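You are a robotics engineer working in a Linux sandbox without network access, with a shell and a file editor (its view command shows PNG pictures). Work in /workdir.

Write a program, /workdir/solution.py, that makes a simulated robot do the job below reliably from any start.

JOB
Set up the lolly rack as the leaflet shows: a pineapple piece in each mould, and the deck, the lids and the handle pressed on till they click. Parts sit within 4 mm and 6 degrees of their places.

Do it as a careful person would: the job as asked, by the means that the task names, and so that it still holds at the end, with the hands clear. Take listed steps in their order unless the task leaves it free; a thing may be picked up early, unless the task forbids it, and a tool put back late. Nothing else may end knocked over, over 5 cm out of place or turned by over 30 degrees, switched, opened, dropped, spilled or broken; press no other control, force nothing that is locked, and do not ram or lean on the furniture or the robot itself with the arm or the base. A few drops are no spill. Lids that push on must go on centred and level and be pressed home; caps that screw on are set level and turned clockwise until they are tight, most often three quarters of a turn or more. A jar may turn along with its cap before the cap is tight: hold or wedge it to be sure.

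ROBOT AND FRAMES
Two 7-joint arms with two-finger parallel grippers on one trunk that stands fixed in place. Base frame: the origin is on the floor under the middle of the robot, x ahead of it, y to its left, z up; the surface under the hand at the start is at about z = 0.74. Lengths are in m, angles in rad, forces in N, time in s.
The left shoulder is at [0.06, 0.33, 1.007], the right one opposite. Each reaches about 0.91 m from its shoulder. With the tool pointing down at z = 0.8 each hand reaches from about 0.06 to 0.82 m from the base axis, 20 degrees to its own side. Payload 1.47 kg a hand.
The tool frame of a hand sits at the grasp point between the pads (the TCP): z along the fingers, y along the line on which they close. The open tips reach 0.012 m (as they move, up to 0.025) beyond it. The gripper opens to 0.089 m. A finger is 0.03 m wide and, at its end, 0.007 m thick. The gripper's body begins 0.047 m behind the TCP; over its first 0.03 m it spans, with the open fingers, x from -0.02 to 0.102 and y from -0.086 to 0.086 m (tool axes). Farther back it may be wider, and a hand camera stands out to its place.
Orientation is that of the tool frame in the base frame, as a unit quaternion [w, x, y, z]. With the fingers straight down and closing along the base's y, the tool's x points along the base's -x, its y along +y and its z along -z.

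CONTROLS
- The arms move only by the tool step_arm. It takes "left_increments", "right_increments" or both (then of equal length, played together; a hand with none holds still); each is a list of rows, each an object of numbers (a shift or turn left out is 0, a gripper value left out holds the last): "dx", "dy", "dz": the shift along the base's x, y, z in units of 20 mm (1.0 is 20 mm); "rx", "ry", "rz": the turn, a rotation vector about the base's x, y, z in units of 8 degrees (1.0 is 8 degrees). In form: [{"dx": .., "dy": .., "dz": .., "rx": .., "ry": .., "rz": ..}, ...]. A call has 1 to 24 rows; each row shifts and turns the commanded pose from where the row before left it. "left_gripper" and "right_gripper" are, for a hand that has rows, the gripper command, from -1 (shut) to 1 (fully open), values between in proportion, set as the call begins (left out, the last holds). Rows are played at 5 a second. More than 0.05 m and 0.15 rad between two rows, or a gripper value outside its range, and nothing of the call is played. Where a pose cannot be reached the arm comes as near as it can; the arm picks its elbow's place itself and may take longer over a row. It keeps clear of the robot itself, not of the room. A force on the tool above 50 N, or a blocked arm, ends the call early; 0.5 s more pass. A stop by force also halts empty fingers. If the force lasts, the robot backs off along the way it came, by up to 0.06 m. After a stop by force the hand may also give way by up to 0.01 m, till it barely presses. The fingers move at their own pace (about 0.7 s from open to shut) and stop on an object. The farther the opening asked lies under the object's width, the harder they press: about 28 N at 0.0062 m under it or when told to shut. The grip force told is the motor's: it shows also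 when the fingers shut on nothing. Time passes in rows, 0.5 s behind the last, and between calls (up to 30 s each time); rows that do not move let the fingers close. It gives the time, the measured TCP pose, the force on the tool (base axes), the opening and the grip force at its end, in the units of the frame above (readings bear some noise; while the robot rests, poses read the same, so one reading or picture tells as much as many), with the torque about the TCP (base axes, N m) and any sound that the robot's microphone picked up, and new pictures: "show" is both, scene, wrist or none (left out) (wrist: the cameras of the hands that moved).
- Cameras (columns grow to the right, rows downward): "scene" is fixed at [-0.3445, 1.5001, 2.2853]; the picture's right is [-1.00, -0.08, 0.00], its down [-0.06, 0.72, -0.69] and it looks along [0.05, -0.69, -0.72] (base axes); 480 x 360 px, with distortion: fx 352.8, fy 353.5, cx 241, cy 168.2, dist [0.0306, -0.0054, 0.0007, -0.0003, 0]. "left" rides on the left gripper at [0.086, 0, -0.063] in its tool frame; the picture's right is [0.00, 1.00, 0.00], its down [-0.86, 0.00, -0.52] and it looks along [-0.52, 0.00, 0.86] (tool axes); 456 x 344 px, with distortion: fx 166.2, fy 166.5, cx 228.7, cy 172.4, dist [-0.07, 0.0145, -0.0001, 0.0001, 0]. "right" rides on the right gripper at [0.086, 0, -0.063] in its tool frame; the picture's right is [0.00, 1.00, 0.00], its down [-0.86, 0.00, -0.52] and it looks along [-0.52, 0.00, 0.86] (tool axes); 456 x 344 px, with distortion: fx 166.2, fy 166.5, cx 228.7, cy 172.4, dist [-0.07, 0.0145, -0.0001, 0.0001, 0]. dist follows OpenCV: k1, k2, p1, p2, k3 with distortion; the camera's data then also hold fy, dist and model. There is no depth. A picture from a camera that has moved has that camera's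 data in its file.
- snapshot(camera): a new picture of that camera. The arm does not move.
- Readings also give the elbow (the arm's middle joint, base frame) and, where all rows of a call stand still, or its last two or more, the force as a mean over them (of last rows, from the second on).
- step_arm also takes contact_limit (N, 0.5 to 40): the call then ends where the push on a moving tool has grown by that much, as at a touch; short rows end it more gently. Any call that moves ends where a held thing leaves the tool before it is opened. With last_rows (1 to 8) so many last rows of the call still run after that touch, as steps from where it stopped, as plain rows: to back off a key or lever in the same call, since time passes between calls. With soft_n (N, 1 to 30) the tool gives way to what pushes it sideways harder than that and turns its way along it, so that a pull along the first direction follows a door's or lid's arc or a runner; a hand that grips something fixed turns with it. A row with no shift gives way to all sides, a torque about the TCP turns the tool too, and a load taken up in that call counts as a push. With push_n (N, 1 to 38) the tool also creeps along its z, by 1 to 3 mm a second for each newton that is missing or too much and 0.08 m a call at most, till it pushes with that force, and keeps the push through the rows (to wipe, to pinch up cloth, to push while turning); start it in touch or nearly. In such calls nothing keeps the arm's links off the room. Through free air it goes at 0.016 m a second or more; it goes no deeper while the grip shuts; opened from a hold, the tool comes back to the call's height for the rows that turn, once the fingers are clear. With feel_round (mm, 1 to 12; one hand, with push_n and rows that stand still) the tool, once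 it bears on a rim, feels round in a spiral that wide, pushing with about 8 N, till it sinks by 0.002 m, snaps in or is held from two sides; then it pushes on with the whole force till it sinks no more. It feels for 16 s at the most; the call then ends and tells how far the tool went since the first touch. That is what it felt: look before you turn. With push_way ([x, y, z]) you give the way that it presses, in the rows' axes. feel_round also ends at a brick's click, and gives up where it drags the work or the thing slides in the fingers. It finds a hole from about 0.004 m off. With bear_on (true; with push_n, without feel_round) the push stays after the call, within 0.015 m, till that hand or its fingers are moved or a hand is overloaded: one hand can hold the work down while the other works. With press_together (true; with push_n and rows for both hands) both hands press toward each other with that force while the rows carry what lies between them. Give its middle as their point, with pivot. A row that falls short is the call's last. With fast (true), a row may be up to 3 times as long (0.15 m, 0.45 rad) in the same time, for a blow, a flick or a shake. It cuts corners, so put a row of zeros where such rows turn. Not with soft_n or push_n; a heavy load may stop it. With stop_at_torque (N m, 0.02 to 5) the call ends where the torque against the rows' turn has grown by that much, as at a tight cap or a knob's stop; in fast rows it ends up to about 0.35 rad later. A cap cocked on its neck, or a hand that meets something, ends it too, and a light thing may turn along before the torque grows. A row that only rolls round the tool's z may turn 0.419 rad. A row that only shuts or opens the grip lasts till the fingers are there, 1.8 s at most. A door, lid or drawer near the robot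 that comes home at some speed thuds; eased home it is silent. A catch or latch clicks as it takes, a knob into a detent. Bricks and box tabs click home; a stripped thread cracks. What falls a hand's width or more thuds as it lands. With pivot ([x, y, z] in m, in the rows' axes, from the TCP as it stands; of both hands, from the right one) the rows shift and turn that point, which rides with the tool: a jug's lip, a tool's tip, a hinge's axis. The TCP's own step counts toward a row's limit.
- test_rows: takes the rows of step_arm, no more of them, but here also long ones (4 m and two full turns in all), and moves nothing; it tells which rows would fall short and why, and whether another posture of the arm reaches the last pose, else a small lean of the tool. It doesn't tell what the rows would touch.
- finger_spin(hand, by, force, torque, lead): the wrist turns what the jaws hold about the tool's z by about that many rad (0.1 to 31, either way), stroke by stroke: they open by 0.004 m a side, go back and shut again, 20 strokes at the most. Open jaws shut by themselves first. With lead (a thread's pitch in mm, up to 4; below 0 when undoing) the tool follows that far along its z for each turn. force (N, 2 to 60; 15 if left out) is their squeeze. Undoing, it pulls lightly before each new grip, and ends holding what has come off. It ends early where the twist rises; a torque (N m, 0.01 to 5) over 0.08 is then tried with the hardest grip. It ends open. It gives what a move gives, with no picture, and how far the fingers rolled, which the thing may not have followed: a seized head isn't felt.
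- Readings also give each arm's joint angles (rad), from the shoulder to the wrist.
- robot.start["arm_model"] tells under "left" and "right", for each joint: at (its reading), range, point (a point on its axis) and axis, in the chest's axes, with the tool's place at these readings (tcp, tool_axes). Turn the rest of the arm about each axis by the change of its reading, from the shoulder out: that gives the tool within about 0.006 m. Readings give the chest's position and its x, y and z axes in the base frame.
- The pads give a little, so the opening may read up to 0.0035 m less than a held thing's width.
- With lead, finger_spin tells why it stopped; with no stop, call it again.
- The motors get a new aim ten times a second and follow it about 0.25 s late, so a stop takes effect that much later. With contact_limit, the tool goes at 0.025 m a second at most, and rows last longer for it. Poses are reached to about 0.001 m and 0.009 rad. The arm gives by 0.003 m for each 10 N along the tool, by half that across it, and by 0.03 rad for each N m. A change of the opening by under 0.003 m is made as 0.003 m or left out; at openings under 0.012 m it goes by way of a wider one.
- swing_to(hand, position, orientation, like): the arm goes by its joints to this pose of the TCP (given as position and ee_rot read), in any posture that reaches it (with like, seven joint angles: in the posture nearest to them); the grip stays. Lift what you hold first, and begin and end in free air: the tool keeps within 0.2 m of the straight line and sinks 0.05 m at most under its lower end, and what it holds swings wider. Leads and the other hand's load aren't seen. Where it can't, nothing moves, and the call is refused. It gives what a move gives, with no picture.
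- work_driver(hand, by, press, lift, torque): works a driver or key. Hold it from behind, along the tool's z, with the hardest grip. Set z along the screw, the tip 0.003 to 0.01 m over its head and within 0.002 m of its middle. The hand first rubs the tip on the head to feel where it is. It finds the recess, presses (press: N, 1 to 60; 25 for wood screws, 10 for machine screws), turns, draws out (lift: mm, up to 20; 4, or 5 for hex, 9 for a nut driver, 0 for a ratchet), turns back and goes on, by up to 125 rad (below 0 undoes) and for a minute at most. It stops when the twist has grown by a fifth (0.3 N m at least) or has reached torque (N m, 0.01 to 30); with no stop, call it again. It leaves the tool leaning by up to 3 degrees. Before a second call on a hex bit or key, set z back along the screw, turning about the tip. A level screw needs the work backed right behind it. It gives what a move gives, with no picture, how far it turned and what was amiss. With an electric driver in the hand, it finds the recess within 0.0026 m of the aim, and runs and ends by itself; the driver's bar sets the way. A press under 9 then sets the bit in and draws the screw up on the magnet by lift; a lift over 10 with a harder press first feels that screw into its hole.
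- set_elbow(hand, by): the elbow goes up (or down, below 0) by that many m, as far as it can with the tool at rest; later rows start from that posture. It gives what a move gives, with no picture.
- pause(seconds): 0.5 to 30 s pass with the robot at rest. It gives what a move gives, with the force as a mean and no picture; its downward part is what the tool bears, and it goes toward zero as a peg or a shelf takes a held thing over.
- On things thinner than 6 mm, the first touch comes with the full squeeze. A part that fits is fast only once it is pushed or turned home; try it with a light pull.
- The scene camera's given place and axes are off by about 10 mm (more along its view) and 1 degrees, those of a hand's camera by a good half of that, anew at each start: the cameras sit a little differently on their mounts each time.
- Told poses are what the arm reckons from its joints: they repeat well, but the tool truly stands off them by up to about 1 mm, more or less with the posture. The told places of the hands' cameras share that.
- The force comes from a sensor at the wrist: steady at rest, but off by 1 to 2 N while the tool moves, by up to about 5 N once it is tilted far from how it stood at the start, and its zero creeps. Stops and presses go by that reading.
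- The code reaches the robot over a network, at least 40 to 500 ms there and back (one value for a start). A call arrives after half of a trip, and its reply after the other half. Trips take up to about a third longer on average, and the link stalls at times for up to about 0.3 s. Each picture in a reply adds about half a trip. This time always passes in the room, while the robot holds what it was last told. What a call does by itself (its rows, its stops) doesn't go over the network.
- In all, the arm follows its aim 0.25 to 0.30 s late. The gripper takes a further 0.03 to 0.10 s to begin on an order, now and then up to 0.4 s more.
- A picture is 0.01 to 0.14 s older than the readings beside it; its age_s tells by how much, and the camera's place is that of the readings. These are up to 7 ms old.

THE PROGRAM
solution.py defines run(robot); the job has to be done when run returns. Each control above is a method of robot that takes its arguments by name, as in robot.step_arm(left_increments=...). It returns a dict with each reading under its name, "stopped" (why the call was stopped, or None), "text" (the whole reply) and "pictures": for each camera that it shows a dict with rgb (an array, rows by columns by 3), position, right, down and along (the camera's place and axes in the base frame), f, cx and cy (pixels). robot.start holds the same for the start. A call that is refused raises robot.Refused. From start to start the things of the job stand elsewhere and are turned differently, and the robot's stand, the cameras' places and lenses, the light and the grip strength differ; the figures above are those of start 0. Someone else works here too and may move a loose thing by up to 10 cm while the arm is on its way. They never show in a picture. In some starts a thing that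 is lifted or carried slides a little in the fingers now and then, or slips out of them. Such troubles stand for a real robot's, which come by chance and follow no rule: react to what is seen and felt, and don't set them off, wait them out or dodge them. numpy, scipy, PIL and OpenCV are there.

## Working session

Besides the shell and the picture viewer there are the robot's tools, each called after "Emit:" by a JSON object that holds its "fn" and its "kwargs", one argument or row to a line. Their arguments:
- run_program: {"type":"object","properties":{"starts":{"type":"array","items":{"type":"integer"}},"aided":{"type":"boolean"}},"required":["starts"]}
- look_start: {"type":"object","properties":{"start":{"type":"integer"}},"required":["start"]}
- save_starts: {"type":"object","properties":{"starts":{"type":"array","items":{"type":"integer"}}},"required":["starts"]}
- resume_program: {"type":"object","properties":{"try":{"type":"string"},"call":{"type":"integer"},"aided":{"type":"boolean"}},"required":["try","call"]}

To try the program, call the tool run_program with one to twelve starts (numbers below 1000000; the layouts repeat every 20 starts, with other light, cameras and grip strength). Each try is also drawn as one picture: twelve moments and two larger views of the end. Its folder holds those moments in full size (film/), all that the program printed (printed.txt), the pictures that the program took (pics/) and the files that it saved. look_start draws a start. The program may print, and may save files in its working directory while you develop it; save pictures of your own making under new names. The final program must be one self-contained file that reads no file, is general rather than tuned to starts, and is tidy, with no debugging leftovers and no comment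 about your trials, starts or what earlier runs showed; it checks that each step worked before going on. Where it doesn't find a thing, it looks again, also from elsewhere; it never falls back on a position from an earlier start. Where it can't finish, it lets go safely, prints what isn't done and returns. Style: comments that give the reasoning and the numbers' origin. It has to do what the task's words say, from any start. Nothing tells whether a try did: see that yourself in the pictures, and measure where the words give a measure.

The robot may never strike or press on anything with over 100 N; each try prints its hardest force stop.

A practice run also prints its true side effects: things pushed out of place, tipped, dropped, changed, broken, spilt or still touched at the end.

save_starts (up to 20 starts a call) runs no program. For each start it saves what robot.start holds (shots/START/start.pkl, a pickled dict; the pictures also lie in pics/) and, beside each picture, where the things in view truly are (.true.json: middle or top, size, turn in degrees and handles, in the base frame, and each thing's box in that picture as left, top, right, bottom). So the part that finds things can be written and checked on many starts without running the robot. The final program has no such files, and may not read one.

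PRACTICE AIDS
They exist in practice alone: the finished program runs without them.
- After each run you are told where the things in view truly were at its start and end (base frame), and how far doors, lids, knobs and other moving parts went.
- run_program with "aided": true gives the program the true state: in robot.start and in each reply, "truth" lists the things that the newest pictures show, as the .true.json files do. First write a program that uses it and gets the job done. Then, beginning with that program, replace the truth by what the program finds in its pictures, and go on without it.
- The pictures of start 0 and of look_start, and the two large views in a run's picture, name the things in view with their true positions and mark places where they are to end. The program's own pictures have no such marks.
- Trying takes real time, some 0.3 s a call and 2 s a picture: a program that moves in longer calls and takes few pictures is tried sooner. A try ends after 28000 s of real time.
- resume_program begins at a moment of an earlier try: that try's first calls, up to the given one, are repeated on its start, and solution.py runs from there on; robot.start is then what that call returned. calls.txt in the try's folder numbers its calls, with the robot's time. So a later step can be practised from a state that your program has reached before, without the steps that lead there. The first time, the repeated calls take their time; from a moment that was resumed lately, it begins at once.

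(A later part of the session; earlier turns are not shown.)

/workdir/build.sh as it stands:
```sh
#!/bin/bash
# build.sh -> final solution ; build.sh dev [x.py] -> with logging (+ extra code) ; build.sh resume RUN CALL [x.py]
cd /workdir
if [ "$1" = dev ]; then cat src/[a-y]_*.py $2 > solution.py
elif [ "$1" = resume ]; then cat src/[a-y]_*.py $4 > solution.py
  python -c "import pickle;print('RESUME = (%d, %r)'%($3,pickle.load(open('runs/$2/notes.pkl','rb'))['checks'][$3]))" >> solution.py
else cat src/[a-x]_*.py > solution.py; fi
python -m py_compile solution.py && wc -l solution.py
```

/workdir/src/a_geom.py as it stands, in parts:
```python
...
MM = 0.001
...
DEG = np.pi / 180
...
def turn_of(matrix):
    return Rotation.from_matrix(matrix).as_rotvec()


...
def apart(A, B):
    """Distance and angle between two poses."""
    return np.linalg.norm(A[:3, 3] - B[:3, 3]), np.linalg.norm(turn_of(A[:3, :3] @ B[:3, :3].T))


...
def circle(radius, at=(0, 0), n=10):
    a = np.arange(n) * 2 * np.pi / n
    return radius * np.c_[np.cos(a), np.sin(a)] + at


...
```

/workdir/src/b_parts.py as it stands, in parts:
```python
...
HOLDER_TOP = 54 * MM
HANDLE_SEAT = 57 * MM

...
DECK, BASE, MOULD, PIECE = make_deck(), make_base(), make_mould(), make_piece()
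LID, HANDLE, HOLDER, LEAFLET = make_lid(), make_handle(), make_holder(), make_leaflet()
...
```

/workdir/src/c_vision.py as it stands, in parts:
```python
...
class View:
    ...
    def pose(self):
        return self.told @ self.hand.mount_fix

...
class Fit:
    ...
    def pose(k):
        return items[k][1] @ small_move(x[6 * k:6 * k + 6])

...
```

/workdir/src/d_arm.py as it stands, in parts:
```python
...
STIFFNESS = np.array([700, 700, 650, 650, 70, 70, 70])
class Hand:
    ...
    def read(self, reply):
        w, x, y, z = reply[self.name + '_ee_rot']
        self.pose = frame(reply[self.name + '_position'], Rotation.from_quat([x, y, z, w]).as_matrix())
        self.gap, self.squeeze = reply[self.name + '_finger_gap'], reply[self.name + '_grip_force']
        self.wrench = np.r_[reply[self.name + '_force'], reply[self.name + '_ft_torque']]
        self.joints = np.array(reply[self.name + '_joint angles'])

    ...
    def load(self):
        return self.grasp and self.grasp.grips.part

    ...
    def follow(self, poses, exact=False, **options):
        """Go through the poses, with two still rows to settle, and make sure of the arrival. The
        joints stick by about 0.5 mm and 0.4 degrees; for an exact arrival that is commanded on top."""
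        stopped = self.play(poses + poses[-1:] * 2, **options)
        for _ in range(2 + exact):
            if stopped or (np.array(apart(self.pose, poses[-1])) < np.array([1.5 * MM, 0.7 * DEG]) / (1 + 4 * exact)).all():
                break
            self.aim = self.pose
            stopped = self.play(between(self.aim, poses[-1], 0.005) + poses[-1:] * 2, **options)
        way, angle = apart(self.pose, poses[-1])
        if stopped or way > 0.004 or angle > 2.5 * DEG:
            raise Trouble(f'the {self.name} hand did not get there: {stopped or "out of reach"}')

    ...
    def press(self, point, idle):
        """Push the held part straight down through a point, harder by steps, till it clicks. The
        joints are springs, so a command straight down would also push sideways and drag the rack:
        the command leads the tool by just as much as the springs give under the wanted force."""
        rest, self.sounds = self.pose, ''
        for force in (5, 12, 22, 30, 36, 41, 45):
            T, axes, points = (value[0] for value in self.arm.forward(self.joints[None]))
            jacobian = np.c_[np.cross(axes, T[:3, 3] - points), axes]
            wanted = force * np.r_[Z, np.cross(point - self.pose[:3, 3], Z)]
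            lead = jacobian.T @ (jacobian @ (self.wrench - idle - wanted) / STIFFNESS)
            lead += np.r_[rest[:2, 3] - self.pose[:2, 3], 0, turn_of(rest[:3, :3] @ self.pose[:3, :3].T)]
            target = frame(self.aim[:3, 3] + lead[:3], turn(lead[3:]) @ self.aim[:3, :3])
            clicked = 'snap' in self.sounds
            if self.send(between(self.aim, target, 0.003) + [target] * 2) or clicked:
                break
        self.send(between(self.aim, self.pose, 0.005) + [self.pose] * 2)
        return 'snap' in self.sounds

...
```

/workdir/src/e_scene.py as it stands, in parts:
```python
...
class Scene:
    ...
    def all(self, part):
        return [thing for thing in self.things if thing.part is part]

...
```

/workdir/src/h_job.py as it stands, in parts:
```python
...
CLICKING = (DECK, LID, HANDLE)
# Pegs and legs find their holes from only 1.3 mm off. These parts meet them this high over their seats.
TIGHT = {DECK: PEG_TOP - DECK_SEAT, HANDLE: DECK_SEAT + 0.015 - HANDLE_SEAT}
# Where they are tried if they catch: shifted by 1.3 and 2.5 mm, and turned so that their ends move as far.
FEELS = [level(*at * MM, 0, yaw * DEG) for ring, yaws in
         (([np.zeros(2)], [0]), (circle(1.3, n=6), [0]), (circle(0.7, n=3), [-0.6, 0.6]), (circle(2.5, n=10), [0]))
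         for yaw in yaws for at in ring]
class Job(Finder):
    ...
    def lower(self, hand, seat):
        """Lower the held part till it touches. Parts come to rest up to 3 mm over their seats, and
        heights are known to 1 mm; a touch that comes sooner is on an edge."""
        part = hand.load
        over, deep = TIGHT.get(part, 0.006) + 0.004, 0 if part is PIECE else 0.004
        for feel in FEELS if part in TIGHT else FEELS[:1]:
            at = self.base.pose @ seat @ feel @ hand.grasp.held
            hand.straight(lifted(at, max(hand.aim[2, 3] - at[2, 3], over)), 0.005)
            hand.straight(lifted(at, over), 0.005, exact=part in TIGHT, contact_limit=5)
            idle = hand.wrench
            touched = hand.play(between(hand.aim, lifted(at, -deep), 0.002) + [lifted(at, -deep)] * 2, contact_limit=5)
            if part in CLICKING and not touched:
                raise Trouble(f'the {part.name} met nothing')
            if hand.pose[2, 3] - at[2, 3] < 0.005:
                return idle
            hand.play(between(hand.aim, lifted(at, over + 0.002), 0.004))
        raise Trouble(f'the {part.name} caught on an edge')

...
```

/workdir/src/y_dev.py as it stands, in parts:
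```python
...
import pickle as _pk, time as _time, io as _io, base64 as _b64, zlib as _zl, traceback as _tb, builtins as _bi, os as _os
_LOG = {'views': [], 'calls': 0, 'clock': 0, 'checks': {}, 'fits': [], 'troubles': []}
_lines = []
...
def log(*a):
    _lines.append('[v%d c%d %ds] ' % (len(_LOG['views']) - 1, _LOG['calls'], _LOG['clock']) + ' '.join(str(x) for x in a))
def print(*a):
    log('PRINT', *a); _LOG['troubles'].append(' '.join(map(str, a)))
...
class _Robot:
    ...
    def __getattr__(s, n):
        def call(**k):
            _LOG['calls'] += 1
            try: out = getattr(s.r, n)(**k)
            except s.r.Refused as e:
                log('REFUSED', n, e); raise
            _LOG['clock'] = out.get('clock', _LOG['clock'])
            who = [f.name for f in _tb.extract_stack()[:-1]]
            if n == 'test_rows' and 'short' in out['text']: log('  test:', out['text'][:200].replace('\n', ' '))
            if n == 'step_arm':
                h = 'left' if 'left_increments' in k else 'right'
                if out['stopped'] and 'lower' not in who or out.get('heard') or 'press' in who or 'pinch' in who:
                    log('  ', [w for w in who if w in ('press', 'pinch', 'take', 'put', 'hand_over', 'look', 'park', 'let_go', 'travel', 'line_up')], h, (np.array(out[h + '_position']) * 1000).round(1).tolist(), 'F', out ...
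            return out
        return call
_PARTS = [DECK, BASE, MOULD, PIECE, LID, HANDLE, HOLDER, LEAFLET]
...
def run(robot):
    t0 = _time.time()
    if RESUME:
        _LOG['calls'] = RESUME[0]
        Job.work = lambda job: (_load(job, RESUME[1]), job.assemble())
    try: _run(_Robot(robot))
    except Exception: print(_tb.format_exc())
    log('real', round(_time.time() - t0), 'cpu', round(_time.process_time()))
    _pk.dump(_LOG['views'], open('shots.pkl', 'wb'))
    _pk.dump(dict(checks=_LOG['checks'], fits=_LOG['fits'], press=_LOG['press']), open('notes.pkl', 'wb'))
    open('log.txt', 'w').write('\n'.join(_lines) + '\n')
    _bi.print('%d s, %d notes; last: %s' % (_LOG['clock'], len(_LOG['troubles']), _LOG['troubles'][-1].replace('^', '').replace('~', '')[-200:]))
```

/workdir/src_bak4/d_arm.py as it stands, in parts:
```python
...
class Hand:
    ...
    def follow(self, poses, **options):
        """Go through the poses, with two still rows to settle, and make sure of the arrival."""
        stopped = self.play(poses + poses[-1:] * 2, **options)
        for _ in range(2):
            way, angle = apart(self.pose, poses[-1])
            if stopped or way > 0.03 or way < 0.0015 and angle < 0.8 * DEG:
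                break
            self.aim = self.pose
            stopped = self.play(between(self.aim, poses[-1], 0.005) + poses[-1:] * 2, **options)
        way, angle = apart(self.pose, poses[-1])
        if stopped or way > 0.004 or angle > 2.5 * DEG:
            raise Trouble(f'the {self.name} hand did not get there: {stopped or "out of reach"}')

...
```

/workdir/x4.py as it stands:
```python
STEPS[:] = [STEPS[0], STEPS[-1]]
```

Emit:
{"fn": "run_program", "kwargs": {
  "starts": [1,4,7,12]
}}

```text
start 1: the program ran to its end; ended at 350 s after 193 calls; force stops 0; side effects: none; picture: runs/016_start1/film.png
truly, at the start (base frame, m): lolly rack base middle [0.662, 0.159, 0.772], turned -93.0 degrees; tall lolly mould middle [0.738, 0.532, 0.786], turned -90.0 degrees; pineapple piece middle [0.493, 0.213, 0.752], turned -92.0 degrees; tall lolly mould middle [0.738, 0.45, 0.786], turned -90.0 degrees; pineapple piece middle [0.491, 0.15, 0.752], turned 94.0 degrees; tall lolly mould middle [0.847, 0.468, 0.782], turned 5.0 degrees; pineapple piece middle [0.489, 0.095, 0.752], turned -101.0 degrees; tall lolly mould middle [0.678, 0.532, 0.786], turned -90.0 degrees; pineapple piece middle [0.535, 0.212, 0.752], turned 95.0 degrees; tall lolly mould middle [0.678, 0.45, 0.786], turned -90.0 degrees; pineapple piece middle [0.533, 0.149, 0.752], turned -93.0 degrees; tall lolly mould middle [0.678, 0.368, 0.786], turned -90.0 degrees; pineapple piece middle [0.531, 0.093, 0.752], turned 83.0 degrees; rack deck middle [0.58, 0.45, 0.754], turned -90.0 degrees; stick lid middle [0.667, -0.063, 0.792], turned -91.0 degrees; stick lid middle [0.442, -0.161, 0.755], turned 4.0 degrees
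truly, at the end (base frame, m): lolly rack base middle [0.661, 0.16, 0.772], turned -94.0 degrees; tall lolly mould middle [0.738, 0.532, 0.786], turned -90.0 degrees; pineapple piece middle [0.493, 0.213, 0.752], turned -92.0 degrees; pineapple piece middle [0.491, 0.15, 0.752], turned 94.0 degrees; tall lolly mould middle [0.847, 0.468, 0.782], turned 5.0 degrees; pineapple piece middle [0.489, 0.095, 0.752], turned -101.0 degrees; tall lolly mould middle [0.678, 0.532, 0.786], turned -90.0 degrees; pineapple piece middle [0.535, 0.212, 0.752], turned 95.0 degrees; tall lolly mould middle [0.678, 0.45, 0.786], turned -90.0 degrees; pineapple piece middle [0.533, 0.149, 0.752], turned -93.0 degrees; tall lolly mould middle [0.678, 0.368, 0.786], turned -90.0 degrees; pineapple piece middle [0.531, 0.093, 0.752], turned 83.0 degrees; rack deck middle [0.661, 0.16, 0.806], turned -94.0 degrees; stick lid middle [0.667, -0.063, 0.792], turned -91.0 degrees; stick lid middle [0.442, -0.161, 0.755], turned 4.0 degrees; stick lid middle [0.789, -0.167, 0.768], turned -125.0 degrees
350 s, 1 notes; last: The rack is set up.

start 4: the program ran to its end; ended at 323 s after 193 calls; force stops 0; side effects: none; picture: runs/016_start4/film.png
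truly, at the start (base frame, m): lolly rack base middle [0.647, 0.127, 0.772], turned -90.0 degrees; tall lolly mould middle [0.738, 0.482, 0.786], turned -90.0 degrees; pineapple piece middle [0.472, 0.14, 0.752], turned -93.0 degrees; tall lolly mould middle [0.738, 0.4, 0.786], turned -90.0 degrees; pineapple piece middle [0.468, 0.077, 0.752], turned 93.0 degrees; tall lolly mould middle [0.88, 0.397, 0.782], turned 16.0 degrees; pineapple piece middle [0.465, 0.022, 0.752], turned -102.0 degrees; tall lolly mould middle [0.678, 0.482, 0.786], turned -90.0 degrees; pineapple piece middle [0.514, 0.138, 0.752], turned 94.0 degrees; tall lolly mould middle [0.678, 0.4, 0.786], turned -90.0 degrees; pineapple piece middle [0.51, 0.075, 0.752], turned -95.0 degrees; tall lolly mould middle [0.678, 0.318, 0.786], turned -90.0 degrees; pineapple piece middle [0.507, 0.019, 0.752], turned 82.0 degrees; rack deck middle [0.58, 0.4, 0.754], turned -90.0 degrees; stick lid middle [0.666, -0.112, 0.792], turned -89.0 degrees; stick lid middle [0.667, -0.194, 0.792], turned -89.0 degrees
truly, at the end (base frame, m): lolly rack base middle [0.647, 0.128, 0.772], turned -89.0 degrees; tall lolly mould middle [0.738, 0.482, 0.786], turned -90.0 degrees; pineapple piece middle [0.472, 0.14, 0.752], turned -93.0 degrees; tall lolly mould middle [0.738, 0.4, 0.786], turned -90.0 degrees; pineapple piece middle [0.468, 0.077, 0.752], turned 93.0 degrees; tall lolly mould middle [0.88, 0.397, 0.782], turned 16.0 degrees; pineapple piece middle [0.465, 0.022, 0.752], turned -102.0 degrees; tall lolly mould middle [0.678, 0.482, 0.786], turned -90.0 degrees; pineapple piece middle [0.514, 0.138, 0.752], turned 94.0 degrees; tall lolly mould middle [0.678, 0.4, 0.786], turned -90.0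 degrees; pineapple piece middle [0.51, 0.075, 0.752], turned -95.0 degrees; tall lolly mould middle [0.678, 0.318, 0.786], turned -90.0 degrees; pineapple piece middle [0.507, 0.019, 0.752], turned 82.0 degrees; rack deck middle [0.647, 0.128, 0.806], turned -89.0 degrees; stick lid middle [0.666, -0.112, 0.792], turned -89.0 degrees; stick lid middle [0.667, -0.194, 0.792], turned -89.0 degrees
323 s, 1 notes; last: The rack is set up.

start 7: the program ran to its end; ended at 460 s after 256 calls; force stops 0; side effects: none; picture: runs/016_start7/film.png
truly, at the start (base frame, m): lolly rack base middle [0.551, 0.2, 0.772], turned -88.0 degrees; tall lolly mould middle [0.638, 0.582, 0.786], turned -90.0 degrees; pineapple piece middle [0.381, 0.266, 0.752], turned -90.0 degrees; tall lolly mould middle [0.638, 0.5, 0.786], turned -90.0 degrees; pineapple piece middle [0.381, 0.203, 0.752], turned 96.0 degrees; tall lolly mould middle [0.776, 0.47, 0.782], turned -119.0 degrees; pineapple piece middle [0.381, 0.148, 0.752], turned -99.0 degrees; tall lolly mould middle [0.578, 0.582, 0.786], turned -90.0 degrees; pineapple piece middle [0.423, 0.267, 0.752], turned 97.0 degrees; tall lolly mould middle [0.578, 0.5, 0.786], turned -90.0 degrees; pineapple piece middle [0.423, 0.203, 0.752], turned -91.0 degrees; tall lolly mould middle [0.578, 0.418, 0.786], turned -90.0 degrees; pineapple piece middle [0.423, 0.147, 0.752], turned 85.0 degrees; rack deck middle [0.48, 0.5, 0.754], turned -90.0 degrees; stick lid middle [0.568, -0.003, 0.792], turned -90.0 degrees; stick lid middle [0.521, -0.155, 0.765], turned -152.0 degrees
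truly, at the end (base frame, m): lolly rack base middle [0.549, 0.197, 0.772], turned -88.0 degrees; tall lolly mould middle [0.638, 0.582, 0.786], turned -90.0 degrees; pineapple piece middle [0.381, 0.266, 0.752], turned -90.0 degrees; tall lolly mould middle [0.638, 0.5, 0.786], turned -90.0 degrees; pineapple piece middle [0.381, 0.203, 0.752], turned 96.0 degrees; tall lolly mould middle [0.776, 0.47, 0.782], turned -119.0 degrees; pineapple piece middle [0.381, 0.148, 0.752], turned -99.0 degrees; tall lolly mould middle [0.578, 0.582, 0.786], turned -90.0 degrees; pineapple piece middle [0.423, 0.267, 0.752], turned 97.0 degrees; tall lolly mould middle [0.578, 0.5, 0.786], turned -90.0 degrees; pineapple piece middle [0.423, 0.203, 0.752], turned -91.0 degrees; tall lolly mould middle [0.578, 0.418, 0.786], turned -90.0 degrees; pineapple piece middle [0.423, 0.147, 0.752], turned 85.0 degrees; rack deck middle [0.549, 0.197, 0.806], turned -88.0 degrees; stick lid middle [0.568, -0.002, 0.792], turned -90.0 degrees; stick lid middle [0.521, -0.155, 0.765], turned -152.0 degrees
459 s, 2 notes; last: The rack is set up.

start 12: the program ran to its end; ended at 312 s after 192 calls; force stops 0; side effects: none; picture: runs/016_start12/film.png
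truly, at the start (base frame, m): lolly rack base middle [0.543, 0.253, 0.772], turned -100.0 degrees; tall lolly mould middle [0.638, 0.632, 0.786], turned -90.0 degrees; pineapple piece middle [0.368, 0.329, 0.752], turned -92.0 degrees; tall lolly mould middle [0.638, 0.55, 0.786], turned -90.0 degrees; pineapple piece middle [0.367, 0.267, 0.752], turned 95.0 degrees; tall lolly mould middle [0.638, 0.468, 0.786], turned -90.0 degrees; pineapple piece middle [0.365, 0.212, 0.752], turned -101.0 degrees; tall lolly mould middle [0.578, 0.632, 0.786], turned -90.0 degrees; pineapple piece middle [0.41, 0.329, 0.752], turned 96.0 degrees; tall lolly mould middle [0.578, 0.55, 0.786], turned -90.0 degrees; pineapple piece middle [0.409, 0.265, 0.752], turned -93.0 degrees; tall lolly mould middle [0.794, 0.666, 0.782], turned 73.0 degrees; pineapple piece middle [0.407, 0.21, 0.752], turned 84.0 degrees; rack deck middle [0.48, 0.55, 0.754], turned -90.0 degrees; stick lid middle [0.571, 0.038, 0.792], turned -92.0 degrees; stick lid middle [0.568, -0.044, 0.792], turned -92.0 degrees
truly, at the end (base frame, m): lolly rack base middle [0.542, 0.254, 0.772], turned -100.0 degrees; tall lolly mould middle [0.638, 0.632, 0.786], turned -90.0 degrees; pineapple piece middle [0.368, 0.329, 0.752], turned -92.0 degrees; tall lolly mould middle [0.638, 0.55, 0.786], turned -90.0 degrees; pineapple piece middle [0.367, 0.267, 0.752], turned 95.0 degrees; tall lolly mould middle [0.638, 0.468, 0.786], turned -90.0 degrees; pineapple piece middle [0.365, 0.212, 0.752], turned -101.0 degrees; tall lolly mould middle [0.578, 0.632, 0.786], turned -90.0 degrees; pineapple piece middle [0.41, 0.329, 0.752], turned 96.0 degrees; tall lolly mould middle [0.578, 0.55, 0.786], turned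 -90.0 degrees; pineapple piece middle [0.409, 0.265, 0.752], turned -93.0 degrees; tall lolly mould middle [0.794, 0.666, 0.782], turned 73.0 degrees; pineapple piece middle [0.407, 0.21, 0.752], turned 84.0 degrees; rack deck middle [0.542, 0.254, 0.806], turned -100.0 degrees; stick lid middle [0.571, 0.038, 0.792], turned -92.0 degrees; stick lid middle [0.568, -0.044, 0.792], turned -92.0 degrees
312 s, 1 notes; last: The rack is set up.
```

```bash
cd /workdir && for s in 1 4 7 12; do echo "== $s"; sed -n '/CHECKPOINT/,$p' runs/016_start$s/log.txt | grep -v "test:\|advance\|'press'\|pinch" | cut -c1-170 | sed 's/\[v[0-9]* c[0-9]* //' ; done | head -130
```

```text
== 1
190s]   fit#14 measure_rack base (662.3 160.4 740.9 y-93.1 t0.2) [-2.5, 0.8, -0.1, 0.0, 0.1, 0.1] 0.88 388
190s] take left (579.7 451.2 745.7 y-89.9 t0.1) g0 cost 0.0 tilt 0 out [ 0.  0. 40.]
202s]   fit#15 take deck (579.7 450.9 745.5 y-89.9 t0.1) [0.4, 0.0, -0.2, 0.0, 0.0, 0.0] 0.99 150
215s] put left (662.2 160.2 796.9 y-93.1 t0.2) tilt 0
226s]   fit#16 check_rack base (660.3 159.9 741.0 y-92.7 t0.2) [0.6, -1.9, 0.0, 0.0, -0.0, 0.4] 0.89 33
237s]    probe (661.9 160.2 797.8 y-93.5 t0.3) lag [0.0, 0.4, -0.6, 0.1, -0.1, -0.4] stop
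237s] press (661.9 160.1 828.1 y86.5 t179.7) part at (661.9 160.2 797.8 y-93.5 t0.3) idle [ 0.6   0.   -1.    0.    0.07 -0.03]
249s] let_go (660.9 160.1 796.4 y-93.6 t0.4)
253s]   fit#17 sits deck (661.4 160.5 796.1 y-93.5 t0.3) [-0.2, -0.8, -0.8, 0.1, 0.0, -0.4] 0.98 147
290s]   fit#18 measure_rack deck (660.3 158.4 796.8 y-93.6 t0.2) [1.9, -1.8, -0.1, 0.1, -0.0, -0.5] 0.97 714
290s] take right (744.9 -146.3 745.2 y-90.6 t0.4) g0 cost 1.4 tilt 50 out [ 0.  0. 45.]
302s]   fit#19 take handle (745.4 -146.5 745.2 y-90.8 t0.4) [0.2, 0.4, 0.0, 0.0, 0.0, -0.2] 0.99 95
314s] put right (660.3 158.4 797.8 y-93.6 t0.2) tilt 50
319s]   fit#20 check_rack deck (660.4 158.2 796.8 y-93.6 t0.2) [0.2, 0.1, -0.0, -0.0, -0.0, -0.0] 1.00 69
330s]    probe (660.6 158.7 801.3 y-93.9 t0.5) lag [-0.0, -0.1, 0.3, 0.1, 0.2, -0.3] stop
330s] press (659.9 145.5 906.5 y86.0 t129.5) part at (660.6 158.7 801.3 y-93.9 t0.5) idle [-0.2  -0.2  -0.7   0.03 -0.03 -0.03]
340s] let_go (660.7 158.9 800.0 y-93.7 t0.4)
344s]   fit#21 sits handle (660.7 158.5 798.1 y-93.7 t0.4) [-0.3, 0.4, 0.3, 0.2, 0.1, -0.1] 1.00 98
350s] PRINT The rack is set up.
350s] real 253 cpu 8
== 4
185s]   fit#14 measure_rack base (647.0 128.1 741.2 y-89.5 t0.2) [-1.6, 0.4, -0.1, 0.1, 0.0, 0.0] 0.85 357
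185s] take left (579.3 400.7 745.8 y-89.9 t0.2) g0 cost 0.0 tilt 0 out [ 0.  0. 40.]
197s]   fit#15 take deck (579.6 400.5 745.8 y-90.0 t0.2) [0.2, 0.3, 0.1, 0.0, 0.0, -0.0] 0.98 140
209s] put left (647.2 128.1 797.2 y-89.5 t0.2) tilt 0
220s]   fit#16 check_rack base (645.4 127.2 741.2 y-88.9 t0.2) [0.9, -1.6, 0.0, 0.0, 0.0, 0.6] 0.86 30
231s]    probe (647.6 128.0 797.6 y-89.2 t0.1) lag [-0.1, 0.1, -0.1, 0.4, -0.1, 0.3] stop
231s] press (647.6 128.0 827.9 y90.8 t179.9) part at (647.6 128.0 797.6 y-89.2 t0.1) idle [ 0.   -0.1  -1.1   0.02 -0.01 -0.01]
241s] let_go (647.0 127.6 796.4 y-89.2 t0.3)
244s]   fit#17 sits deck (646.8 128.6 796.6 y-89.3 t0.2) [-0.5, -0.4, -0.5, 0.4, 0.1, 0.2] 0.99 148
270s]   fit#18 measure_rack deck (646.4 127.1 796.8 y-89.2 t0.1) [0.9, -0.8, -0.4, 0.1, -0.0, 0.2] 0.98 755
270s] take right (748.0 -194.0 745.3 y-89.3 t1.4) g0 cost 1.3 tilt 40 out [ 0.  0. 45.]
276s]   fit#19 take handle (748.5 -194.1 745.3 y-89.3 t1.2) [0.1, 0.5, 0.0, -0.2, 0.0, 0.0] 0.98 126
287s] put right (646.4 127.1 797.8 y-89.2 t0.1) tilt 39
292s]   fit#20 check_rack deck (646.3 126.9 796.8 y-89.3 t0.1) [0.2, -0.1, -0.0, 0.0, 0.0, -0.0] 1.00 97
303s]    probe (647.3 127.6 801.1 y-89.6 t0.3) lag [0.0, 0.8, 0.0, 0.2, -0.2, -0.4] stop
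303s] press (646.9 117.1 908.3 y90.6 t139.9) part at (647.3 127.6 801.1 y-89.6 t0.3) idle [ 0.2   0.   -0.1  -0.05  0.06  0.02]
314s] let_go (647.1 127.0 799.4 y-89.4 t0.2)
317s]   fit#21 sits handle (645.3 126.8 798.1 y-89.4 t0.7) [0.1, -1.1, 0.2, -0.4, 0.6, -0.1] 0.99 137
323s] PRINT The rack is set up.
323s] real 232 cpu 8
== 7
181s]   fit#14 measure_rack base (551.8 199.6 740.7 y-87.9 t0.1) [-0.1, 0.6, -0.1, -0.0, 0.1, 0.0] 0.86 291
181s] take left (480.2 500.0 745.7 y-90.0 t0.0) g0 cost 0.0 tilt 0 out [ 0.  0. 40.]
193s]   fit#15 take deck (480.3 499.9 745.6 y-90.0 t0.0) [0.2, 0.1, -0.1, 0.0, -0.0, 0.0] 0.93 122
207s] put left (551.8 199.7 796.7 y-87.9 t0.1) tilt 0
223s]   fit#16 check_rack base (553.0 199.8 740.7 y-88.1 t0.1) [-0.2, 1.2, 0.0, -0.0, -0.0, -0.3] 0.75 33
235s]    probe (552.8 199.4 798.0 y-87.6 t0.2) lag [-0.1, 0.1, -0.4, -0.2, 0.2, -0.2] stop
235s] press (552.9 199.4 828.3 y92.4 t179.8) part at (552.8 199.4 798.0 y-87.6 t0.2) idle [-0.2  -0.1  -0.9   0.01 -0.03 -0.01]
246s] let_go (551.2 199.2 796.9 y-87.6 t0.2)
250s]   fit#17 sits deck (551.3 198.9 796.4 y-87.6 t0.1) [0.7, -0.6, -0.3, 0.1, 0.0, 0.2] 0.97 137
274s] PRINT starting over: the right hand did not get there: out of reach
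312s]   fit#18 measure_rack deck (550.5 198.9 796.4 y-87.6 t0.2) [0.7, -1.3, -0.3, 0.2, -0.1, 0.2] 0.97 834
312s] take right (648.2 -84.8 745.5 y-90.0 t0.9) g0 cost 0.3 tilt 30 out [ 0.  0. 45.]
322s]   fit#19 take handle (648.2 -83.4 745.6 y-90.3 t0.9) [-1.4, 0.0, 0.1, 0.0, -0.0, -0.3] 0.96 95
336s] put right (550.5 198.9 797.4 y-87.6 t0.2) tilt 30
341s]   fit#20 check_rack deck (550.0 199.3 796.3 y-87.6 t0.3) [-0.4, -0.5, -0.0, 0.0, -0.0, -0.0] 0.94 138
355s]    probe (550.4 199.7 802.7 y-87.7 t0.1) lag [0.2, -0.7, 0.1, 0.1, 0.3, 0.0] stop
365s]    probe (550.8 198.7 802.7 y-87.5 t0.3) lag [0.1, -0.1, 0.1, 0.0, 0.1, -0.1] stop
377s]    probe (551.3 198.5 810.3 y-87.5 t0.5) lag [0.1, 0.1, -0.4, -0.2, -0.1, 0.2] stop
388s]    probe (550.8 199.5 811.9 y-87.6 t0.4) lag [0.9, -0.8, 0.1, 0.2, 0.5, 0.1] stop
399s]    probe (550.2 201.2 813.0 y-87.5 t0.2) lag [-0.0, 0.1, -0.5, 0.3, -0.2, 0.0] stop
411s]    probe (549.1 198.9 811.4 y-87.7 t0.3) lag [-0.8, -0.2, 0.1, -0.2, 0.3, -0.1] stop
425s]    probe (549.5 198.4 802.6 y-87.4 t0.4) lag [0.1, 0.2, 0.1, 0.0, -0.2, 0.1] stop
438s]    probe (549.7 198.5 802.3 y-87.9 t0.2) lag [0.3, -0.4, 0.2, 0.4, -0.0, 0.3] stop
438s] press (549.7 190.4 911.1 y92.2 t149.9) part at (549.7 198.5 802.3 y-87.9 t0.2) idle [ 0.7   0.4  -0.5  -0.05  0.09  0.06]
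449s] let_go (549.0 197.9 801.1 y-87.6 t0.0)
452s]   fit#21 sits handle (549.5 199.2 797.4 y-87.7 t1.0) [0.1, -0.5, 0.1, 0.6, -0.4, -0.1] 0.96 132
459s] PRINT The rack is set up.
459s] real 356 cpu 9
== 12
183s]   fit#14 measure_rack base (542.6 253.9 740.9 y-99.9 t0.2) [-0.9, -0.7, -0.2, -0.0, -0.0, 0.1] 0.91 360
183s] take left (479.3 550.3 745.8 y-90.0 t0.4) g0 cost 0.0 tilt 0 out [ 0.  0. 40.]
194s]   fit#15 take deck (479.4 550.1 745.7 y-90.0 t0.3) [0.1, 0.2, -0.1, 0.1, -0.0, 0.0] 0.94 133
205s] put left (542.8 253.9 796.9 y-99.9 t0.2) tilt 0
216s]   fit#16 check_rack base (544.8 253.8 740.9 y-99.8 t0.2) [-0.3, 2.2, -0.0, 0.0, 0.0, 0.0] 0.96 44
226s]    probe (542.9 253.5 797.9 y-99.8 t0.1) lag [-0.2, 0.1, 0.7, 0.3, -0.1, -0.1] stop
226s] press (542.9 253.5 828.2 y80.2 t179.9) part at (542.9 253.5 797.9 y-99.8 t0.1) idle [-0.1   0.3  -0.5  -0.05 -0.04 -0.01]
237s] let_go (541.8 253.3 796.0 y-99.7 t0.3)
241s]   fit#17 sits deck (541.9 253.8 796.3 y-99.5 t0.1) [0.2, -0.8, -0.6, 0.1, -0.0, 0.4] 0.99 143
262s]   fit#18 measure_rack deck (541.3 254.1 796.4 y-99.6 t0.1) [0.0, -1.5, -0.5, 0.0, -0.1, 0.3] 0.99 812
262s] take left (648.2 -47.3 744.2 y-92.1 t0.2) g0 cost 0.4 tilt 29 out [ 0.  0. 45.]
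268s]   fit#19 take handle (647.3 -46.9 744.1 y-92.2 t0.1) [-0.3, -0.9, -0.0, 0.0, 0.0, -0.1] 1.00 69
279s] put left (541.3 254.1 797.4 y-99.6 t0.1) tilt 30
283s]   fit#20 check_rack deck (541.6 254.2 796.3 y-99.6 t0.1) [-0.1, 0.4, -0.1, 0.0, 0.0, -0.0] 1.00 87
293s]    probe (542.2 254.0 801.0 y-99.5 t0.2) lag [-0.3, -0.2, -0.3, 0.1, -0.3, 0.1] stop
293s] press (543.3 261.6 909.9 y80.4 t150.2) part at (542.2 254.0 801.0 y-99.5 t0.2) idle [-0.5  -0.1   0.3   0.07 -0.09  0.04]
302s] let_go (541.4 254.0 799.4 y-99.6 t0.3)
305s]   fit#21 sits handle (541.2 253.4 797.8 y-99.6 t0.2) [0.9, -0.3, 0.5, -0.0, 0.2, -0.0] 0.96 70
312s] PRINT The rack is set up.
312s] real 226 cpu 8
```

```bash
cd /workdir && cat > t12.py <<'E'
from dev import *
np.set_printoptions(precision=1)
for s in (1,4,7,12):
    P=pickle.load(open(f'runs/016_start{s}/notes.pkl','rb'))['press']
    for name,part,b,a,snd in P:
        d=lambda A,B: np.r_[(A[:3,3]-B[:3,3])*1000,turn_of(A[:3,:3]@B[:3,:3].T)/DEG]
        if s in(1,12): print(s,name,part,'lead',d(a[0],a[1]),'moved',d(a[1],b[1]),'F',a[2][:3],np.round(a[2][3:],2).tolist(),snd)
E
python t12.py
```

```text
1 left deck lead [-1.3  0.2 -2.9  0.1  0.4 -0. ] moved [-0.7  0.3  0.   0.   0.   0. ] F [ 3.2 -1.7  3.2] [0.14, -0.05, 0.0] 
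1 left deck lead [-1.9 -0.  -6.8  0.1  0.5 -0.2] moved [ 0.1 -0.1 -0.1  0.1  0.2  0.1] F [0.4 0.4 9.6] [0.1, 0.07, -0.03] 
1 left deck lead [ -6.9   3.5 -15.7   0.7   1.5  -0. ] moved [-0.6  0.3 -0.1  0.   0.2 -0.2] F [ 7.2 -3.2 16.5] [-0.2, -0.09, 0.13] 
1 left deck lead [ -5.5   1.7 -20.2   0.2   1.2   0.2] moved [ 0.6 -0.5 -0.2 -0.1 -0.2 -0. ] F [-1.2  1.5 26.1] [0.01, 0.17, -0.03] 
1 left deck lead [-11.7   6.5 -27.5   1.1   2.4   0.2] moved [-0.1 -0.1 -1.  -0.1  0.2  0.2] F [ 8.8 -3.9 30.8] [-0.26, -0.15, -0.2] snap
1 left deck lead [ -6.5   2.5 -28.6   0.5   1.2  -0.2] moved [ 0.   0.   0.  -0.1 -0.2 -0. ] F [-5.7  3.4 38.2] [0.15, 0.2, -0.12] snap
1 left deck lead [ 0.1 -0.1  0.  -0.  -0.3  0.2] moved [-0.1  0.1  0.   0.   0.3 -0.2] F [ 0.8 -0.5 -2.1] [0.08, -0.01, -0.1] snap
1 right handle lead [-0.9 -1.3 -4.8 -0.5  0.2  0.2] moved [-0.1  0.  -0.1  0.   0.   0. ] F [0.8 0.8 4.8] [0.24, -0.06, 0.0] 
1 right handle lead [ -2.4  -2.9 -13.   -1.1   0.7   0.2] moved [-0.2 -0.1 -0.1 -0.  -0.1  0.2] F [ 2.5  2.4 11.8] [0.36, -0.02, -0.11] 
1 right handle lead [ -3.8  -5.7 -23.4  -2.    1.3  -0.1] moved [ 0.2  0.4 -1.  -0.  -0.1  0.1] F [ 3.9  4.9 21.1] [0.68, -0.1, -0.03] snap
1 right handle lead [ -5.2  -6.2 -31.2  -2.5   1.9  -0.2] moved [-0.1  0.  -0.1  0.  -0.  -0.3] F [ 4.9  4.5 28.3] [0.58, -0.13, 0.17] snap
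1 right handle lead [-0.1 -0.1  0.   0.1 -0.  -0.1] moved [ 0.1  0.1  0.  -0.1  0.   0.1] F [1.2 0.3 0.4] [0.03, 0.0, 0.01] snap
12 left deck lead [-0.9 -0.3 -1.1 -0.   0.5  0.1] moved [-0.6 -0.2  0.  -0.1 -0.2 -0. ] F [2.7 0.4 2.5] [-0.28, -0.03, 0.0] 
12 left deck lead [-2.  -0.9 -2.9  0.1  0.5  0.2] moved [ 0.  -0.1 -0.4 -0.1  0.5 -0. ] F [2.1 1.8 5.7] [-0.31, -0.15, 0.0] 
12 left deck lead [-6.  -0.8 -7.6  0.3  1.2  0.2] moved [-0.4  0.1 -0.1  0.   0.   0.2] F [ 7.4  0.7 10.7] [-0.25, -0.2, -0.03] 
12 left deck lead [ -5.8  -1.  -10.8   0.3   0.9   0.2] moved [ 0.  -0.1 -0.2  0.2  0.1 -0. ] F [ 3.6  1.8 19.2] [-0.41, -0.14, -0.02] 
12 left deck lead [ -8.4  -0.8 -15.    0.    1.5   0.2] moved [-0.2  0.  -0.1  0.1 -0.3 -0. ] F [ 6.7  0.7 25.3] [-0.33, -0.1, -0.03] 
12 left deck lead [ -8.2  -1.1 -16.5  -0.3   1.4   0.1] moved [ 0.5 -0.1 -1.   0.1  0.1  0.2] F [ 2.8  1.8 29.7] [-0.17, -0.1, -0.22] snap
12 left deck lead [-11.6  -0.4 -20.7  -0.3   2.   -0.2] moved [ 0.   0.1  0.  -0.1  0.1 -0.2] F [ 6.8 -0.5 35.8] [0.1, -0.21, 0.1] snap
12 left deck lead [0.3 0.  0.1 0.  0.  0. ] moved [-0.3  0.  -0.1  0.   0.   0. ] F [-0.6  0.9  1.2] [-0.35, -0.07, 0.06] snap
12 left handle lead [-1.   0.8 -1.5  0.2  0.2 -0.3] moved [-0.6  0.1 -0.2  0.   0.   0. ] F [ 1.2 -1.5  4.3] [0.07, -0.27, 0.08] 
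12 left handle lead [-1.6  1.7 -3.6  0.6  0.1 -0.2] moved [ 0.5  0.1 -0.1 -0.   0.1 -0.3] F [-0.1 -3.1  8.3] [-0.12, -0.23, 0.22] 
12 left handle lead [-4.9  1.5 -8.1  0.8  0.7 -0.6] moved [-1.2  0.3 -0.2  0.1 -0.1  0.1] F [ 5.3 -3.1 13.7] [-0.41, -0.31, 0.34] 
12 left handle lead [ -3.6   3.6 -10.2   1.    0.1  -0.2] moved [ 1.  -0.7 -1.1  0.1  0.2  0. ] F [-0.7 -5.3 22.4] [-0.32, 0.02, 0.16] snap
12 left handle lead [ -9.8   1.2 -14.8   0.7   1.3  -0.7] moved [-0.3  0.   0.   0.  -0.3 -0. ] F [ 9.5 -3.7 25.9] [-0.35, -0.24, 0.23] snap
12 left handle lead [-0.2  0.   0.   0.1 -0.2 -0.1] moved [ 0.2  0.   0.  -0.1  0.2  0.1] F [ 0.1 -2.3  1.5] [0.11, -0.13, 0.09] snap
```

View /workdir/runs/016_start1/film.png

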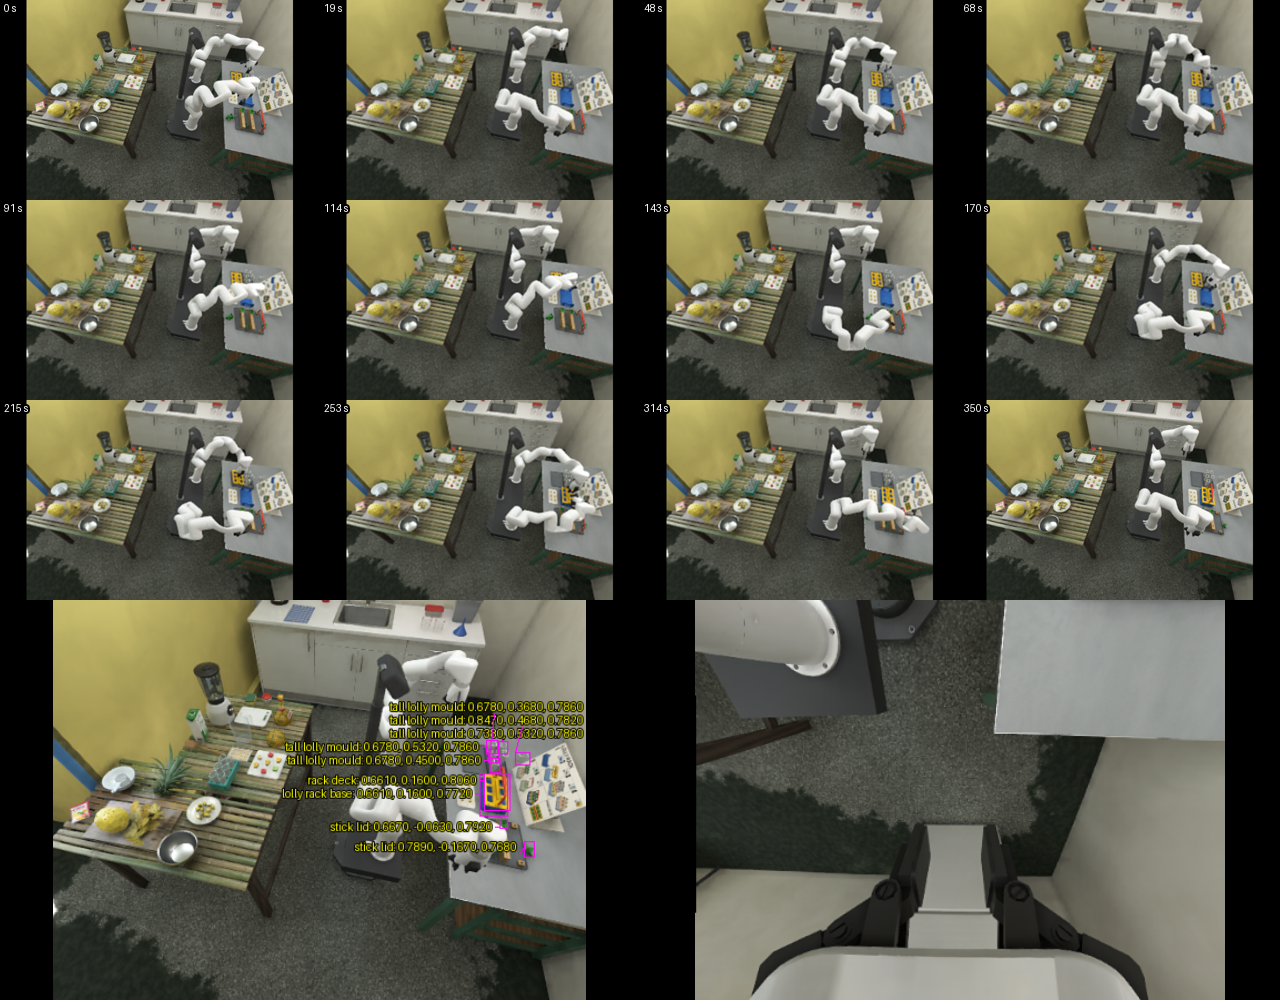

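```bash
cd /workdir
cat > ed.py <<'E'
def sub(f,a,b,n=1):
    f='/workdir/src/'+f; s=open(f).read(); assert s.count(a)==n,(f,a,s.count(a)); open(f,'w').write(s.replace(a,b))
def span(f,a,b,new):
    f='/workdir/src/'+f; s=open(f).read(); assert s.count(a)==1,(f,a,s.count(a)); i=s.index(a); j=s.index(b,i) if b else len(s); open(f,'w').write(s[:i]+new+s[j:])
E
python - <<'E'
from ed import *
sub('b_parts.py',"HANDLE_SEAT = 57 * MM","HANDLE_SEAT = 59 * MM           # the legs stand on the deck's plate, in sockets 12 mm deep")
sub('h_job.py',"# Pegs and legs find their holes from only 1.3 mm off.","# Pegs and legs find their holes from only about 1 mm off.")
sub('h_job.py',"shifted by 1.3 and 2.5 mm","shifted by 1.1 and 2.2 mm")
sub('h_job.py',"(circle(1.3, n=6), [0]), (circle(0.7, n=3), [-0.6, 0.6]), (circle(2.5, n=10), [0])","(circle(1.1, n=6), [0]), (circle(0.6, n=3), [-0.5, 0.5]), (circle(2.2, n=10), [0])")
sub('h_job.py',"if hand.pose[2, 3] - at[2, 3] < 0.005:","if hand.pose[2, 3] - at[2, 3] < (0.007 if part in (MOULD, HANDLE) else 0.005):")
sub('d_arm.py',"""        for _ in range(2 + exact):
            if stopped or (np.array(apart(self.pose, poses[-1])) < np.array([1.5 * MM, 0.7 * DEG]) / (1 + 4 * exact)).all():""","""        for _ in range(2):
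            if stopped or (np.array(apart(self.pose, poses[-1])) < np.array([1.5 * MM, 0.7 * DEG]) / (1 + 2 * exact)).all():""")
sub('d_arm.py',"lead = jacobian.T @ (jacobian @ (self.wrench - idle - wanted) / STIFFNESS)","""# Side forces are taken back by 60 % a step only, as the joints' stiffness is not known better.
            missing = (wanted - self.wrench + idle) * (0.6, 0.6, 1, 0.6, 0.6, 0.6)
            lead = -jacobian.T @ (jacobian @ missing / STIFFNESS)""")
sub('y_dev.py',"                h = 'left' if 'left_increments' in k else 'right'\n","""                h = 'left' if 'left_increments' in k else 'right'
                _LOG['track'].append((_LOG['calls'], h, out[h + '_position'], out[h + '_ee_rot'], out[h + '_elbow'], out[h + '_joint angles'], out[h + '_force'], out[h + '_finger_gap']))
                if 'short' in out['text']: log('  SHORT', out['text'][out['text'].index('short') - 30:][:170].replace('\\n', ' '))
""")
sub('y_dev.py',"'troubles': []}","'troubles': [], 'track': []}")
sub('y_dev.py',"press=_LOG['press'])","press=_LOG['press'], track=_LOG['track'])")
E
./build.sh dev; grep -B3 -A3 "out of reach" runs/016_start7/log.txt | cut -c1-250
```

```text
1782 solution.py
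[v28 c137 262s]   test: right hand would fall short: row 8 (row 8: joint 1 at its end (1 is at the shoulder); short by 0.006 m and 0.035 rad; another posture of the arm reaches the last pose)
[v28 c138 262s]   test: right hand would fall short: row 13 (row 13: joint 1 at its end (1 is at the shoulder); short by 0.011 m and 0.0 rad; another posture of the arm reaches the last pose)
[v28 c139 262s]   test: right hand would fall short: row 18 (row 18: joint 1 at its end (1 is at the shoulder); short by 0.012 m and 0.0 rad; another posture of the arm reaches the last pose)
[v28 c144 274s] PRINT starting over: the right hand did not get there: out of reach
[v28 c144 274s] advance handle open 1 known 1  CHECKPOINT 144
[v28 c146 275s]   test: right hand would fall short: row 1 (row 1: joint 1 at its end (1 is at the shoulder); short by 0.01 m and 0.0 rad; another posture of the arm reaches the last pose)
[v28 c147 275s]   test: right hand would fall short: row 1, 2, 4 (row 1: joint 1 at its end (1 is at the shoulder); short by 0.01 m and 0.0 rad; another posture of the arm reaches the last pose)
```

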